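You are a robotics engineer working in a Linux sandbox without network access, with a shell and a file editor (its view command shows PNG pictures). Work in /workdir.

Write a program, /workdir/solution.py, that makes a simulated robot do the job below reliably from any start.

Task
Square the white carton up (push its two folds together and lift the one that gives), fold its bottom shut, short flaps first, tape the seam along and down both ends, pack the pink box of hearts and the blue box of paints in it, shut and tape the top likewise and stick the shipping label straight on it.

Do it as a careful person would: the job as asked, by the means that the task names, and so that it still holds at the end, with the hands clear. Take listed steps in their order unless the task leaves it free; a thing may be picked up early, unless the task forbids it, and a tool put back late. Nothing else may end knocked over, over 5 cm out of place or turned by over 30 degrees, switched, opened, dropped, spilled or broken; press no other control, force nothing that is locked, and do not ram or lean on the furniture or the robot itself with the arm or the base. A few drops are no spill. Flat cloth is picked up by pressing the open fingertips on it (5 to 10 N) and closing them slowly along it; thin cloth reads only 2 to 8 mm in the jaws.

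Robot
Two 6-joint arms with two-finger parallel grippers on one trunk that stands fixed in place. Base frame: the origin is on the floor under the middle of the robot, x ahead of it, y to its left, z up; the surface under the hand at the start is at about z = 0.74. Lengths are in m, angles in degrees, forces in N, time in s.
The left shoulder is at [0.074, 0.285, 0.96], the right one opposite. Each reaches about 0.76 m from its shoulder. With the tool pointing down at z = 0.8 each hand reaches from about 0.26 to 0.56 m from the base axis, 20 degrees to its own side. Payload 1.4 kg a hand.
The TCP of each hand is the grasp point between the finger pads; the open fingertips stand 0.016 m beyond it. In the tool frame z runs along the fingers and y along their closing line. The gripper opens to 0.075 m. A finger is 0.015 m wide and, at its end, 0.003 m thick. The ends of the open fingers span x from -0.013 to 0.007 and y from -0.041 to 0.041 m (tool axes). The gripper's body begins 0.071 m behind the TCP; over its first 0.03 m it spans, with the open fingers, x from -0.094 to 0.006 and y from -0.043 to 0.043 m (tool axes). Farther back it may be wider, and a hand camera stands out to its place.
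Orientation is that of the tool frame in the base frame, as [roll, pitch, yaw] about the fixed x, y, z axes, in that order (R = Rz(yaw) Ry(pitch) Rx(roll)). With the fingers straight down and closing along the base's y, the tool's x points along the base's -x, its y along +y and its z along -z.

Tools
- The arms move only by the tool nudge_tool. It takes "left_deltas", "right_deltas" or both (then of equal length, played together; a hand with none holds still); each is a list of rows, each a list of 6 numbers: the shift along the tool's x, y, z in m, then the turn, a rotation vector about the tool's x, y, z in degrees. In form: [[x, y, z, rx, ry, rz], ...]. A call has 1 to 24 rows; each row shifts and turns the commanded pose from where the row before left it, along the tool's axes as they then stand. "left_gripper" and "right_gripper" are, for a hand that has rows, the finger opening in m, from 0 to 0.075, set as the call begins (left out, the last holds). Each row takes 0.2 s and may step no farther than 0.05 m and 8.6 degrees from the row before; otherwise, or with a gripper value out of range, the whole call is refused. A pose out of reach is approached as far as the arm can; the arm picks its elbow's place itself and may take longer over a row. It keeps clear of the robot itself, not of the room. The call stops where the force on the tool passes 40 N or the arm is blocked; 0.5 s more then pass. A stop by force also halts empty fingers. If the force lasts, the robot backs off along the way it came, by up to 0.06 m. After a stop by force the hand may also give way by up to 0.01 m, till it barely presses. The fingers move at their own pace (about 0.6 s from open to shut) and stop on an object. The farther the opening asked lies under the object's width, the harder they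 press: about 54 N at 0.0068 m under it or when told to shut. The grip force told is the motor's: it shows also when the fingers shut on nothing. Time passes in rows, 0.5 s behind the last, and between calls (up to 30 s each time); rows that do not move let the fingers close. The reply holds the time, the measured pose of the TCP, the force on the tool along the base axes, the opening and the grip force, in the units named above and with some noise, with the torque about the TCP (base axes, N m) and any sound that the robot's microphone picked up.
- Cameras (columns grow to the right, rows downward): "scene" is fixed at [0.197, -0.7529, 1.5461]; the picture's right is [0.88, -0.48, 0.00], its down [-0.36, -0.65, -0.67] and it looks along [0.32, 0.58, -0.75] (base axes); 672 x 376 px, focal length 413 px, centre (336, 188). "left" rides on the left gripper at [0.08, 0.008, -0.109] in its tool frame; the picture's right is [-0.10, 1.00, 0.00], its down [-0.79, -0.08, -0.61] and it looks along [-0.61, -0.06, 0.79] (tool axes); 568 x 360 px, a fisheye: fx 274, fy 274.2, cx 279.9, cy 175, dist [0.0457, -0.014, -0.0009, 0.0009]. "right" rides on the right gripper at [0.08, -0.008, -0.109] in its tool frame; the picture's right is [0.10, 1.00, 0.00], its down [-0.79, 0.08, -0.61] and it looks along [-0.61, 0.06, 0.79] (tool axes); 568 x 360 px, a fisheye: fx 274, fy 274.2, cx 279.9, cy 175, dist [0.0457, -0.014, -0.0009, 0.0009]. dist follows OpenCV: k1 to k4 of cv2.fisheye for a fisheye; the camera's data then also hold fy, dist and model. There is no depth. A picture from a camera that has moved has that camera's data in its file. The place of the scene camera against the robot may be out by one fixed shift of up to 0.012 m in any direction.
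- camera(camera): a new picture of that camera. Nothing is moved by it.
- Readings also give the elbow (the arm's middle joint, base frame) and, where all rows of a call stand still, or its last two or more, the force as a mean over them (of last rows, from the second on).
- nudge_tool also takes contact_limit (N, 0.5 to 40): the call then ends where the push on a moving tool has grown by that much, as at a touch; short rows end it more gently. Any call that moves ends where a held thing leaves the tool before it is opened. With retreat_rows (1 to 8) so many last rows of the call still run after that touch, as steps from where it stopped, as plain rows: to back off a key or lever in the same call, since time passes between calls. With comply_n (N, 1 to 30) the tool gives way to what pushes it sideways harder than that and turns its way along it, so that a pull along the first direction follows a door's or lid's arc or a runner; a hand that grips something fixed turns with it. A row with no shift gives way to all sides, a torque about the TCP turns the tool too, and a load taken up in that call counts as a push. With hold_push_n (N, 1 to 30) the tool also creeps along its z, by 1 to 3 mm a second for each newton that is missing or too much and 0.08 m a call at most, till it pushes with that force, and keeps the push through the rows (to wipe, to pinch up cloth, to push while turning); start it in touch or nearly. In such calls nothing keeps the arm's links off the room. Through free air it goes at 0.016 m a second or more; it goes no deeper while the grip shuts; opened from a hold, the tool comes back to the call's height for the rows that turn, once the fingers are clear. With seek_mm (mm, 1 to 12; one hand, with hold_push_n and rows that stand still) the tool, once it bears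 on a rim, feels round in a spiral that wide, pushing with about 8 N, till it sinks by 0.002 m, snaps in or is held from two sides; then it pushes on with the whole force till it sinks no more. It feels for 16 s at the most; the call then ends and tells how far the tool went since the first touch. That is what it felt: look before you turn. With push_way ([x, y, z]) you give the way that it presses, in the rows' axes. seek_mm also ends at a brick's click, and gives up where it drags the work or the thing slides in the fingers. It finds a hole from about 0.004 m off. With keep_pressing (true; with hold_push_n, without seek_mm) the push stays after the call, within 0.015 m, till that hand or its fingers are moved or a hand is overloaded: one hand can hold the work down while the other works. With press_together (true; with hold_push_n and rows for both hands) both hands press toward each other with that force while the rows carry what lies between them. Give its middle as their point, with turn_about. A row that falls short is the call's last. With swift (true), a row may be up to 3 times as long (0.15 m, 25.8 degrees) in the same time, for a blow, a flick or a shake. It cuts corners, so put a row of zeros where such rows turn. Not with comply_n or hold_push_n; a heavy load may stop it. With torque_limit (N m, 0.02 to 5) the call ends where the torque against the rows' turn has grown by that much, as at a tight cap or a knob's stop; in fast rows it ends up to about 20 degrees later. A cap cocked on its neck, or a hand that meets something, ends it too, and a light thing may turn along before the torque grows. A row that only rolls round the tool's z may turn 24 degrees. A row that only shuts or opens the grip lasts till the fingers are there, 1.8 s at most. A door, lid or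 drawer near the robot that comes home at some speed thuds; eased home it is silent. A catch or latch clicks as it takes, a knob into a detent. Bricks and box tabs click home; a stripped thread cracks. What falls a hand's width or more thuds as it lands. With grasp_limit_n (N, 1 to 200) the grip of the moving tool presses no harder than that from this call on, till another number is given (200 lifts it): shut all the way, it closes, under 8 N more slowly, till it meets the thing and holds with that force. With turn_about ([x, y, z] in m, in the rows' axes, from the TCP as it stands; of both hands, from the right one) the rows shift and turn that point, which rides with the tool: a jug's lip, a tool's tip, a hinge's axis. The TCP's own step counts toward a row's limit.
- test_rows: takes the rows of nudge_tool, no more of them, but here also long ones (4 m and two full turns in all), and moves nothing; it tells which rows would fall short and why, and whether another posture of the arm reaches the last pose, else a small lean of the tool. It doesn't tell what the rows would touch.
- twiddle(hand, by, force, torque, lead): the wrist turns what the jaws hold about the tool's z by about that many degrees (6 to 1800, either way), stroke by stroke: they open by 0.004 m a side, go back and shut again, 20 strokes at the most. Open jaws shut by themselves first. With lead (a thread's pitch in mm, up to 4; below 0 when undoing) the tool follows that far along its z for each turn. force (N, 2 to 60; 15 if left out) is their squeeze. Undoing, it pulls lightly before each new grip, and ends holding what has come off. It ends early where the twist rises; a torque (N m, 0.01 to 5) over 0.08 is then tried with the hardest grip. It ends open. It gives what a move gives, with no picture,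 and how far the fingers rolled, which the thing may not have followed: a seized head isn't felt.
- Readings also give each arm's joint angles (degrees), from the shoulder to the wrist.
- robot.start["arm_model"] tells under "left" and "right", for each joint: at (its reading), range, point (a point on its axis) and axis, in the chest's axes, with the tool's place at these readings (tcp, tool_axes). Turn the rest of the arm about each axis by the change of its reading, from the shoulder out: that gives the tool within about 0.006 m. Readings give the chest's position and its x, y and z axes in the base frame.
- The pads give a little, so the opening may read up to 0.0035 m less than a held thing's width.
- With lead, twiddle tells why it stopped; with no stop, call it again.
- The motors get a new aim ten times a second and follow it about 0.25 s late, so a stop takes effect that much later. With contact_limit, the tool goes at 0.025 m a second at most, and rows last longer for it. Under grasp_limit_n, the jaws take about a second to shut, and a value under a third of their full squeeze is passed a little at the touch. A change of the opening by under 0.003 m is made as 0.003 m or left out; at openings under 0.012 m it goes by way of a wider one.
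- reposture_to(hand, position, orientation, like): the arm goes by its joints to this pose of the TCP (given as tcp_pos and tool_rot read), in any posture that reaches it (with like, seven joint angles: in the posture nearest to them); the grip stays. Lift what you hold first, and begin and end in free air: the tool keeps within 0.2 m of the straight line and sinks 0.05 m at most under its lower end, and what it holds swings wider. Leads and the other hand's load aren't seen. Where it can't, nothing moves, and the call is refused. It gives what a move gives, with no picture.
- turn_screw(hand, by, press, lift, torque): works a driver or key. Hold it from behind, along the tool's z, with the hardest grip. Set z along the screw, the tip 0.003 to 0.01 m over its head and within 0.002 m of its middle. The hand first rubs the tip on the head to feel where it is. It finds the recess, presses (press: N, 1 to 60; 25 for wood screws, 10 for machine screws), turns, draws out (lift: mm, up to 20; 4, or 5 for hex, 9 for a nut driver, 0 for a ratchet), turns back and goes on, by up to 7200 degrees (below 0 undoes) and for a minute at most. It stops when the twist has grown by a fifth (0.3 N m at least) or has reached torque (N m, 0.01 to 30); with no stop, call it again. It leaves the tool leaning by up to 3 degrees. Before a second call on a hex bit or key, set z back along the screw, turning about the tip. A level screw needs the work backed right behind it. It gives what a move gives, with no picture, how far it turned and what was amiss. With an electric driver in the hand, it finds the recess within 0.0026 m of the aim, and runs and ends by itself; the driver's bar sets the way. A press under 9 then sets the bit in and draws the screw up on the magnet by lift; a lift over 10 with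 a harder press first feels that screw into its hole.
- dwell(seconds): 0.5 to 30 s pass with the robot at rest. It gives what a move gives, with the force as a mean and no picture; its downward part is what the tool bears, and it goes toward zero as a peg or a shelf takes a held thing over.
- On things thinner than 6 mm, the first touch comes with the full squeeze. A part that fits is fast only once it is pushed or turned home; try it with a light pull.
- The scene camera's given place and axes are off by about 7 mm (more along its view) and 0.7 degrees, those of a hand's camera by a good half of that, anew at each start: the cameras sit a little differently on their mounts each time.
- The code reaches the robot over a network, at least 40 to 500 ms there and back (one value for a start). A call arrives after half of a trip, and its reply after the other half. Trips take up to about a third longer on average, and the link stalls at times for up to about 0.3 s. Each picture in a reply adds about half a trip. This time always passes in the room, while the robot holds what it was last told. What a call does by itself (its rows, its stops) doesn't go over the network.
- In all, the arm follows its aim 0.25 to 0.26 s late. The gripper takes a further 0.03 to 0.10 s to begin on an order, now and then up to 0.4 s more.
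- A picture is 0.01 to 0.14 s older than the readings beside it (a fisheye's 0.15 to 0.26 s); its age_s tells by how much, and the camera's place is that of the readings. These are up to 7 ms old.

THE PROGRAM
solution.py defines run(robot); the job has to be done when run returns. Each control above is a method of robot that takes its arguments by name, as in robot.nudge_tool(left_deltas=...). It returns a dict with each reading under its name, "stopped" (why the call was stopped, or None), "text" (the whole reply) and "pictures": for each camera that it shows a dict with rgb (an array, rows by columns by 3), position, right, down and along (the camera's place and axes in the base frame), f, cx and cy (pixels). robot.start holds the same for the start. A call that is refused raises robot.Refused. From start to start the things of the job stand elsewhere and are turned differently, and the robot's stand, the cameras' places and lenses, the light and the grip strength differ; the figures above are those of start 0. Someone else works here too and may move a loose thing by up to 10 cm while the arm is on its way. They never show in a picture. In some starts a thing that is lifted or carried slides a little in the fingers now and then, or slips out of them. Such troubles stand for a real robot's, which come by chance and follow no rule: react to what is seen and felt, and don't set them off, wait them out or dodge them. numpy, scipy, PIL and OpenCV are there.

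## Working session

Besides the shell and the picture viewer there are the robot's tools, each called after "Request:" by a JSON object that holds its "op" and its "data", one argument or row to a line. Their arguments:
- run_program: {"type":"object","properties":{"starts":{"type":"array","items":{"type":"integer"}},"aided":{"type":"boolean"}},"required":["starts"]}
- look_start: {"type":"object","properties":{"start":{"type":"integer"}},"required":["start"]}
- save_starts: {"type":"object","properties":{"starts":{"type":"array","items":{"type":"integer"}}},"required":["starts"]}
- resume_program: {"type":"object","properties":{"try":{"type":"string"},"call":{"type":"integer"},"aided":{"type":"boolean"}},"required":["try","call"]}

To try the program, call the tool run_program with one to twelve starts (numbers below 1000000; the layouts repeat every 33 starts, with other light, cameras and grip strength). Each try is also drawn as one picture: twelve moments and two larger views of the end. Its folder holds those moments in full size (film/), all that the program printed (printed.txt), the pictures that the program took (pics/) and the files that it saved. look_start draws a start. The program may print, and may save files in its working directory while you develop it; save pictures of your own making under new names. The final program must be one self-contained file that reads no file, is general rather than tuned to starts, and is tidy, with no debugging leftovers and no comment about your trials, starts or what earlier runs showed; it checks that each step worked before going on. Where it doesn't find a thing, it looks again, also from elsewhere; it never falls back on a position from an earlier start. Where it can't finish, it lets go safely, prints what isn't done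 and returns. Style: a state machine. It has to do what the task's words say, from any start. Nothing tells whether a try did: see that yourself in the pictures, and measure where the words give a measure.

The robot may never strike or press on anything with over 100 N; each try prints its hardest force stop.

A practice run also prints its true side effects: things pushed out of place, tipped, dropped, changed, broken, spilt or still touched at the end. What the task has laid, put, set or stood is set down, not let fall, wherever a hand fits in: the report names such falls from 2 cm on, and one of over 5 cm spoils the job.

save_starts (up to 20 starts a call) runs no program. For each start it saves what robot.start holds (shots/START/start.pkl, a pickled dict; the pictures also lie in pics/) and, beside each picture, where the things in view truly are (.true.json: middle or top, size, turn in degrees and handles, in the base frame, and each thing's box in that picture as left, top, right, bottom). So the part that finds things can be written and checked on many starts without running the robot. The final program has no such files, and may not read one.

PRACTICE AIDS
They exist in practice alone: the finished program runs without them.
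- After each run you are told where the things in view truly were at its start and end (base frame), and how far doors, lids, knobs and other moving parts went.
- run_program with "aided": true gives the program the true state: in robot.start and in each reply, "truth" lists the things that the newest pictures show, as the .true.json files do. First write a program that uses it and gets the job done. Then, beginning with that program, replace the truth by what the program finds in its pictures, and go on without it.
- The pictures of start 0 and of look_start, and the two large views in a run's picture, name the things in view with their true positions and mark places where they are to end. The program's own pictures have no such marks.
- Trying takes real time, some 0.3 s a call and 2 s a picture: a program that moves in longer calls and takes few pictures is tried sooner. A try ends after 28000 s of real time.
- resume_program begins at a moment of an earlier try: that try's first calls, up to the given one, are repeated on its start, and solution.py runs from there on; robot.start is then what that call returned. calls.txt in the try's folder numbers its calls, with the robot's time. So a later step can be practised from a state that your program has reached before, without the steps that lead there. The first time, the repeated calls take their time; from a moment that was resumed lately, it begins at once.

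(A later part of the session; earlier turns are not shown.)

View /workdir/v/m.png

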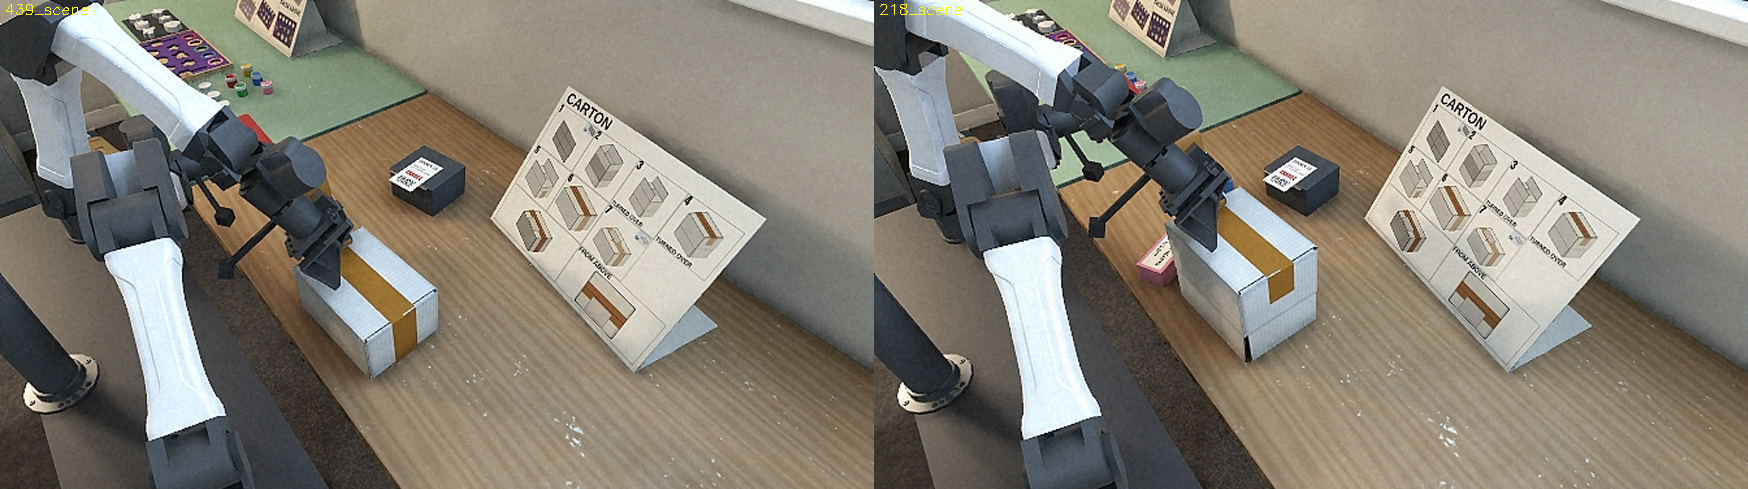

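```bash
cd /workdir && wc -l *.py
```

```text
   21 body.py
   28 cam.py
  165 ctl.py
   39 dry.py
  154 exp.py
   30 geo.py
   51 kin.py
   13 lay.py
  132 lib.py
   18 mont.py
   32 reach.py
   26 solution.py
  150 steps.py
   15 t1.py
   14 t2.py
  888 total
```

```bash
cd /workdir && cat kin.py ctl.py
```

```text
import numpy as np
from scipy.spatial.transform import Rotation as Rot
def rv(v): return Rot.from_rotvec(v).as_matrix()
def logR(R): return Rot.from_matrix(R).as_rotvec()
def rpy(a): return Rot.from_euler('xyz',a,degrees=True).as_matrix()
def unit(v):
    v=np.asarray(v,float); return v/np.linalg.norm(v)
def Rx(d): return rv([np.radians(d),0,0])
def Ry(d): return rv([0,np.radians(d),0])
def Rz(d): return rv([0,0,np.radians(d)])
def frame(z,x=None,y=None):
    z=unit(z)
    if x is None: x=np.cross(y,z)
    x=unit(np.asarray(x,float)-z*np.dot(x,z))
    return np.column_stack([x,np.cross(z,x),z])
DOWN=np.diag([-1.,1,-1])
SIDE={'left':1,'right':-1}
LO=np.array([-148,-88,2,-88,2,-118.]);HI=np.array([173,118,175,88,178,118.])
R0=np.array([[0,0,1],[0,1,0],[-1,0,0.]])
def fk(h,q,full=False):
    s=SIDE[h]
    R=Rz(-s*q[0]); o=np.array([0.06,0.3*s,0.96]); P=[o];A=[np.array([0,0,-s*1.])]
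    p=o+R@[0.02,0,0]; P.append(p);A.append(R[:,1])
    R=R@Ry(q[1]); p=p+R@[0,0,0.264]; P.append(p);A.append(R[:,1])
    R=R@Ry(q[2]-90); p=p+R@[0.245,0,0.06]; P.append(p);A.append(R[:,1])
    R=R@Ry(q[3]); p=p+R@[0.074,0,0]; P.append(p);A.append(s*R[:,2])
    R=R@Rz(s*(q[4]-90)); P.append(p);A.append(-s*R[:,0])
    R=R@Rx(-s*q[5]); p=p+R@[0.1663,0,-0.044]
    if full: return p,R@R0,np.array(P),np.array(A)
    return p,R@R0
def ik(h,p,R):
    """joint angles and the margin (deg) to the nearest limit; margin<0: out of reach"""
    s=SIDE[h]
    w=np.asarray(p)-R@[0.044,0,0.1663]-[0.06,0.3*s,0.96]
    a=np.arctan2(w[1],w[0]); r=np.hypot(w[0],w[1])-0.02
    c,sn=np.cos(a),np.sin(a)
    M=np.array([[c,sn,0],[-sn,c,0],[0,0,1]])@R@R0.T
    yaw=np.arcsin(np.clip(M[1,0],-1,1)); pitch=np.arctan2(-M[2,0],M[0,0]); roll=np.arctan2(-M[1,2],M[1,1])
    if pitch<-np.pi/2: pitch+=2*np.pi
    x=r-0.074*np.cos(pitch); z=w[2]+0.074*np.sin(pitch)
    L1,L2=0.264,np.hypot(0.245,0.06); d=np.hypot(x,z)
    ce=(d*d-L1*L1-L2*L2)/(2*L1*L2)
    e=np.arccos(np.clip(ce,-1,1))
    q2=np.arctan2(x,z)-np.arctan2(L2*np.sin(e),L1+L2*np.cos(e))
    q3=e+np.arctan2(0.06,0.245)
    q=np.degrees([-s*a,q2,q3,pitch-q2-q3+np.pi/2,np.pi/2+s*yaw,-s*roll])
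    m=min((q-LO).min(),(HI-q).min(),(L1+L2-d)*500)
    return q,m
def jac(h,q):
    p,R,Pn,A=fk(h,q,True)
    return np.vstack([np.cross(A,p-Pn).T,A.T])
from lib import *
from dataclasses import dataclass, field, replace
DRY=bool(os.environ.get('DRY'))
O3=np.zeros(3)
FRICTION=np.array([0.3,0.7,1.0,0.9,0.55,0.58])
BIAS_CAP=np.array([3,4.5,4,14,12,12.])
def azim(v): return np.degrees(np.arctan2(v[1],v[0]))
@dataclass
class Aim:
    """The tool point `at` is to be at p, with the tool turned R, pushing with F; it yields along `soft`."""
    p: np.ndarray
    R: np.ndarray
    at: np.ndarray=field(default_factory=lambda: TIP)
    F: np.ndarray=field(default_factory=lambda: O3)
    soft: tuple=()
    def tcp(s): return s.p-s.R@s.at
    def but(s,**k): return replace(s,**k)
    def by(s,d): return replace(s,p=s.p+d)
    def back(s,d): return s.by(-d*s.R[:,2])
class Arm:
    def __init__(s,name):
        s.name=name;s.friction=FRICTION.copy();s.bias=np.zeros(6);s.sense=np.zeros(6);s.weight=0;s.cg=O3;s.aim=None;s.cmd=None
    def read(s,r):
        s.p=np.array(r[s.name+'_tcp_pos']);s.R=rpy(r[s.name+'_tool_rot']);s.q=ik(s.name,s.p,s.R)[0];s.gap=r[s.name+'_finger_gap']
        if s.cmd is None: s.cmd=(s.p,s.R);s.aim=s.here()
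    def point(s,at=TIP): return s.p+s.R@at
    def here(s,at=TIP): return Aim(s.point(at),s.R,at)
    def joints(s,a): return ik(s.name,a.tcp(),a.R)[0]
    def yielded(s,a,lead=0.0):
        for n in a.soft: a=a.by(n*((s.point(a.at)-a.p)@n+lead*np.sign(a.F@n)))
        return a
    def sag(s,q,a):
        w=np.r_[a.F+s.weight*Z,np.cross(a.R@a.at,a.F)+np.cross(a.R@s.cg,s.weight*Z)]
        return np.degrees(jac(s.name,q).T@w/KP)
    def push(s,at=None):
        at=s.aim.at if at is None else at
        tau=KP*np.radians(ik(s.name,*s.cmd)[0]-s.q-s.friction*s.sense-s.sag(s.q,s.here()));J=jac(s.name,s.q)
        Jp=J[:3]+np.cross(J[3:].T,s.R@at).T;w=1/np.array([0.4,1.0,1.2,0.15,0.1,0.1])
        return np.linalg.lstsq(Jp.T*w[:,None],tau*w,rcond=None)[0]
    def between(s,a,b,t,by_joints):
        if by_joints:
            p,R=fk(s.name,s.joints(a)*(1-t)+s.joints(b)*t);p=p+R@b.at
        else:
            p=(a.tcp()+a.R@b.at)*(1-t)+b.p*t;R=a.R@rv(t*logR(a.R.T@b.R))
        return Aim(p,R,b.at,a.F*(1-t)+b.F*t)
    def commands(s,aims):
        q_now=s.q.copy();s.sense=np.zeros(6);out=[]
        for a in aims:
            q,margin=ik(s.name,a.tcp(),a.R)
            if margin<0: raise RuntimeError(f'!! reach {s.name} {margin:.1f} {q.round()} {a.p.round(3)}')
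            moves=np.abs(q-q_now)>0.12
            s.sense=np.where(moves,np.sign(q-q_now),s.sense);q_now=np.where(moves,q,q_now)
            out.append(q if DRY else np.clip(q+s.sag(q,a)+s.bias+s.friction*s.sense,LO+0.5,HI-0.5))
        return out
class Rig:
    def __init__(s,robot,resume=None):
        s.r=robot;s.last=robot.start;s.n=0;s.mem={};s.arms={h:Arm(h) for h in SIDE};s.heard=[]
        if resume:
            f=open(f'/workdir/runs/{resume[0]}/log.pkl','rb');s.n=resume[1]
            while (e:=pickle.load(f))['n']!=s.n: pass
            s.last=e['last'];s.mem=e['mem']
            if 'arms' in e: s.arms=e['arms']
            else:
                for h,a in s.arms.items(): a.read(s.last);a.cmd=e['cmd'][h];a.bias=ik(h,*a.cmd)[0]-a.q
        for a in s.arms.values(): a.read(s.last)
        s.left,s.right=s.arms['left'],s.arms['right']
    def log(s,pic=None):
        s.n+=1
        with open('log.pkl','ab') as f: pickle.dump(dict(n=s.n,arms=s.arms,last={k:v for k,v in s.last.items() if k!='pictures'},mem=s.mem,pic=pic),f)
    def send(s,poses,grip,**kw):
        count=len(next(iter(poses.values())))
        for k in range(0,count,24):
            args={h+'_gripper':g for h,g in (grip or {}).items()}
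            for h,way in poses.items():
                p,R=s.arms[h].cmd;rows=[]
                for p1,R1 in way[k:k+24]:
                    rows.append([*map(float,R.T@(p1-p)),*map(float,np.degrees(logR(R.T@R1)))]);p,R=p1,R1
                args[h+'_deltas']=rows;s.arms[h].cmd=(p,R)
            s.last=s.r.nudge_tool(**args,**kw)
            for a in s.arms.values(): a.read(s.last)
            odd=[l for l in s.last['text'].split('\n') if not l.startswith(('left_','right_','time_s','chest','left joints','right joints','stops so'))]
            if odd: print('   >>',odd)
            s.heard+=[l[7:] for l in odd if l.startswith('heard')]
            if s.last['stopped']:
                for a in s.arms.values(): a.cmd=(a.p,a.R)
                s.log();return s.last['stopped']
            if k+24<count: s.log()
    def move(s,n=1,gain=0.7,step=0.03,turn=6,still=2,free=False,by_joints=False,grip=None,tag=None,left=None,right=None,again=2,**kw):
        ways={h:w if isinstance(w,list) else [w] for h,w in (('left',left),('right',right)) if w is not None}
        legs=max(map(len,ways.values()))
        for i in range(n):
            paths={h:[] for h in ways};prev={h:s.arms[h].yielded(s.arms[h].aim) for h in ways}
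            for k in (range(legs) if i==0 else [legs-1]):
                nxt={h:s.arms[h].yielded(w[min(k,len(w)-1)],0.002) for h,w in ways.items()};m=1
                for h in ways:
                    a,b=prev[h],nxt[h];ang=np.degrees(np.linalg.norm(logR(a.R.T@b.R)))
                    if by_joints: ang=max(ang,np.abs(s.arms[h].joints(a)-s.arms[h].joints(b)).max())
                    m=max(m,int(np.ceil(np.linalg.norm(b.tcp()-a.tcp())/step)),int(np.ceil(ang/turn)))
                for h in ways: paths[h]+=[s.arms[h].between(prev[h],nxt[h],j/m,by_joints) for j in range(1,m+1)]
                prev=nxt
            for h in ways:
                s.arms[h].aim=ways[h][-1];s.arms[h].was=s.arms[h].q
                if free: s.arms[h].bias[:]=0
            Q={h:[ik(h,*s.arms[h].cmd)[0]]+s.arms[h].commands(paths[h]) for h in ways};poses={h:[] for h in ways}
            for k in range(1,len(next(iter(Q.values())))):
                m=1
                for h in ways:
                    (p0,R0_),(p1,R1)=fk(h,Q[h][k-1]),fk(h,Q[h][k])
                    m=max(m,int(np.ceil(np.linalg.norm(p1-p0)/0.046)),int(np.ceil(np.degrees(np.linalg.norm(logR(R0_.T@R1)))/8)))
                for h in ways: poses[h]+=[fk(h,Q[h][k-1]+(Q[h][k]-Q[h][k-1])*j/m) for j in range(1,m+1)]
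            for h in ways: poses[h]+=poses[h][-1:]*still
            stopped=s.send(poses,grip,**kw)
            if stopped:
                goal={h:a.aim for h,a in s.arms.items()}
                for a in s.arms.values(): a.aim=a.here(a.aim.at).but(F=a.aim.F)
                if 'held thing' in stopped and again: return s.move(n-i,gain,step,turn,still,free,by_joints,grip,tag,again=again-1,**goal,**kw)
                for h in ways: s.arms[h].bias[:]=0;s.arms[h].aim=s.arms[h].here()
                break
            for h in ways:
                a=s.arms[h];err=a.joints(a.yielded(a.aim))-a.q
                if free and not a.weight and still>=3:
                    a.friction=np.clip(a.friction+0.25*np.clip(err*a.sense,-0.6,0.6)*(np.abs(a.q-a.was)>1.5),0.4*FRICTION,1.8*FRICTION)
                if not free: a.bias=np.clip(a.bias+gain*err,-BIAS_CAP,BIAS_CAP)
            s.log()
        if tag is not None: s.rep(tag,ways)
        return stopped
    def travel(s,**k): return s.move(**{**dict(free=True,by_joints=True,step=0.045,turn=8,still=3),**k})
    def grip(s,tag=None,limit=None,**g):
        s.send({h:[s.arms[h].cmd] for h in g},g,**({'grasp_limit_n':limit} if limit else {}));s.log()
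        if tag: s.rep(tag,g)
        return [s.arms[h].gap for h in g]
    def rep(s,tag,hands=SIDE):
        o=[]
        for h in hands:
            a=s.arms[h];A=a.aim
            o.append(f"{h[0]} e{((a.point(A.at)-A.p)*1000).round().astype(int).tolist()} {np.degrees(np.linalg.norm(logR(A.R.T@a.R))):.0f}d F{a.push().round().astype(int).tolist()}".replace(', ',' '))
        print(f"#{s.n} {tag}",' '.join(o),brief(s.last))
    def dwell(s,t):
        s.last=s.r.dwell(seconds=t)
        for a in s.arms.values(): a.read(s.last)
        s.log()
    def snap(s,*cams):
        for cam in cams:
            r=s.r.camera(camera=cam);pic=r['pictures'][cam]
            if 'truth' in r: s.last=dict(s.last,truth=r['truth'])
            s.log(dict({k:v for k,v in pic.items() if k!='rgb'},cam=cam))
        return pic
def grasp_rev(G,al=3):
    a=np.radians(al);gx,gz=G[:,0],G[:,2]
    return frame(-gz*np.cos(a)+gx*np.sin(a),x=gx*np.cos(a)+gz*np.sin(a))
def gunframe(d,gam):
    g=np.radians(gam);gx=-Z*np.cos(g)-d*np.sin(g);gy=-d*np.cos(g)+Z*np.sin(g)
    return np.column_stack([gx,gy,np.cross(gx,gy)])
RLR=grasp_rev(np.eye(3)).T@P(0.192,-0.029,0)
def gaim(p,d,gam,F=O3,soft=()): return Aim(p,grasp_rev(gunframe(d,gam)),RLR,np.asarray(F,float),soft)
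def gun(b):
    t=truth(b.last).get('red tape gun');return t and (t['centre'],t['yaw'],t['tilt'],t.get('handles'))
def cframe(b,end='bottom',default=None):
    if DRY: return default[0],Rz(default[1])[:,0],Rz(default[1])[:,1]
    T=truth(b.last);g={k:T.get(f'white carton {k} {end} flap') for k in ('front','back','left','right')}
    pv={k:P(*t['pivot']) for k,t in g.items() if t}
    c=(pv['front']+pv['back'])/2 if 'front' in pv and 'back' in pv else (pv['left']+pv['right'])/2+0.004*Z
    u=unit(P(*(g['back'] or g['front'])['axis'])*[1,1,0])
    if u[0]-u[1]<0: u=-u
    return c,u,np.cross(Z,u)
```

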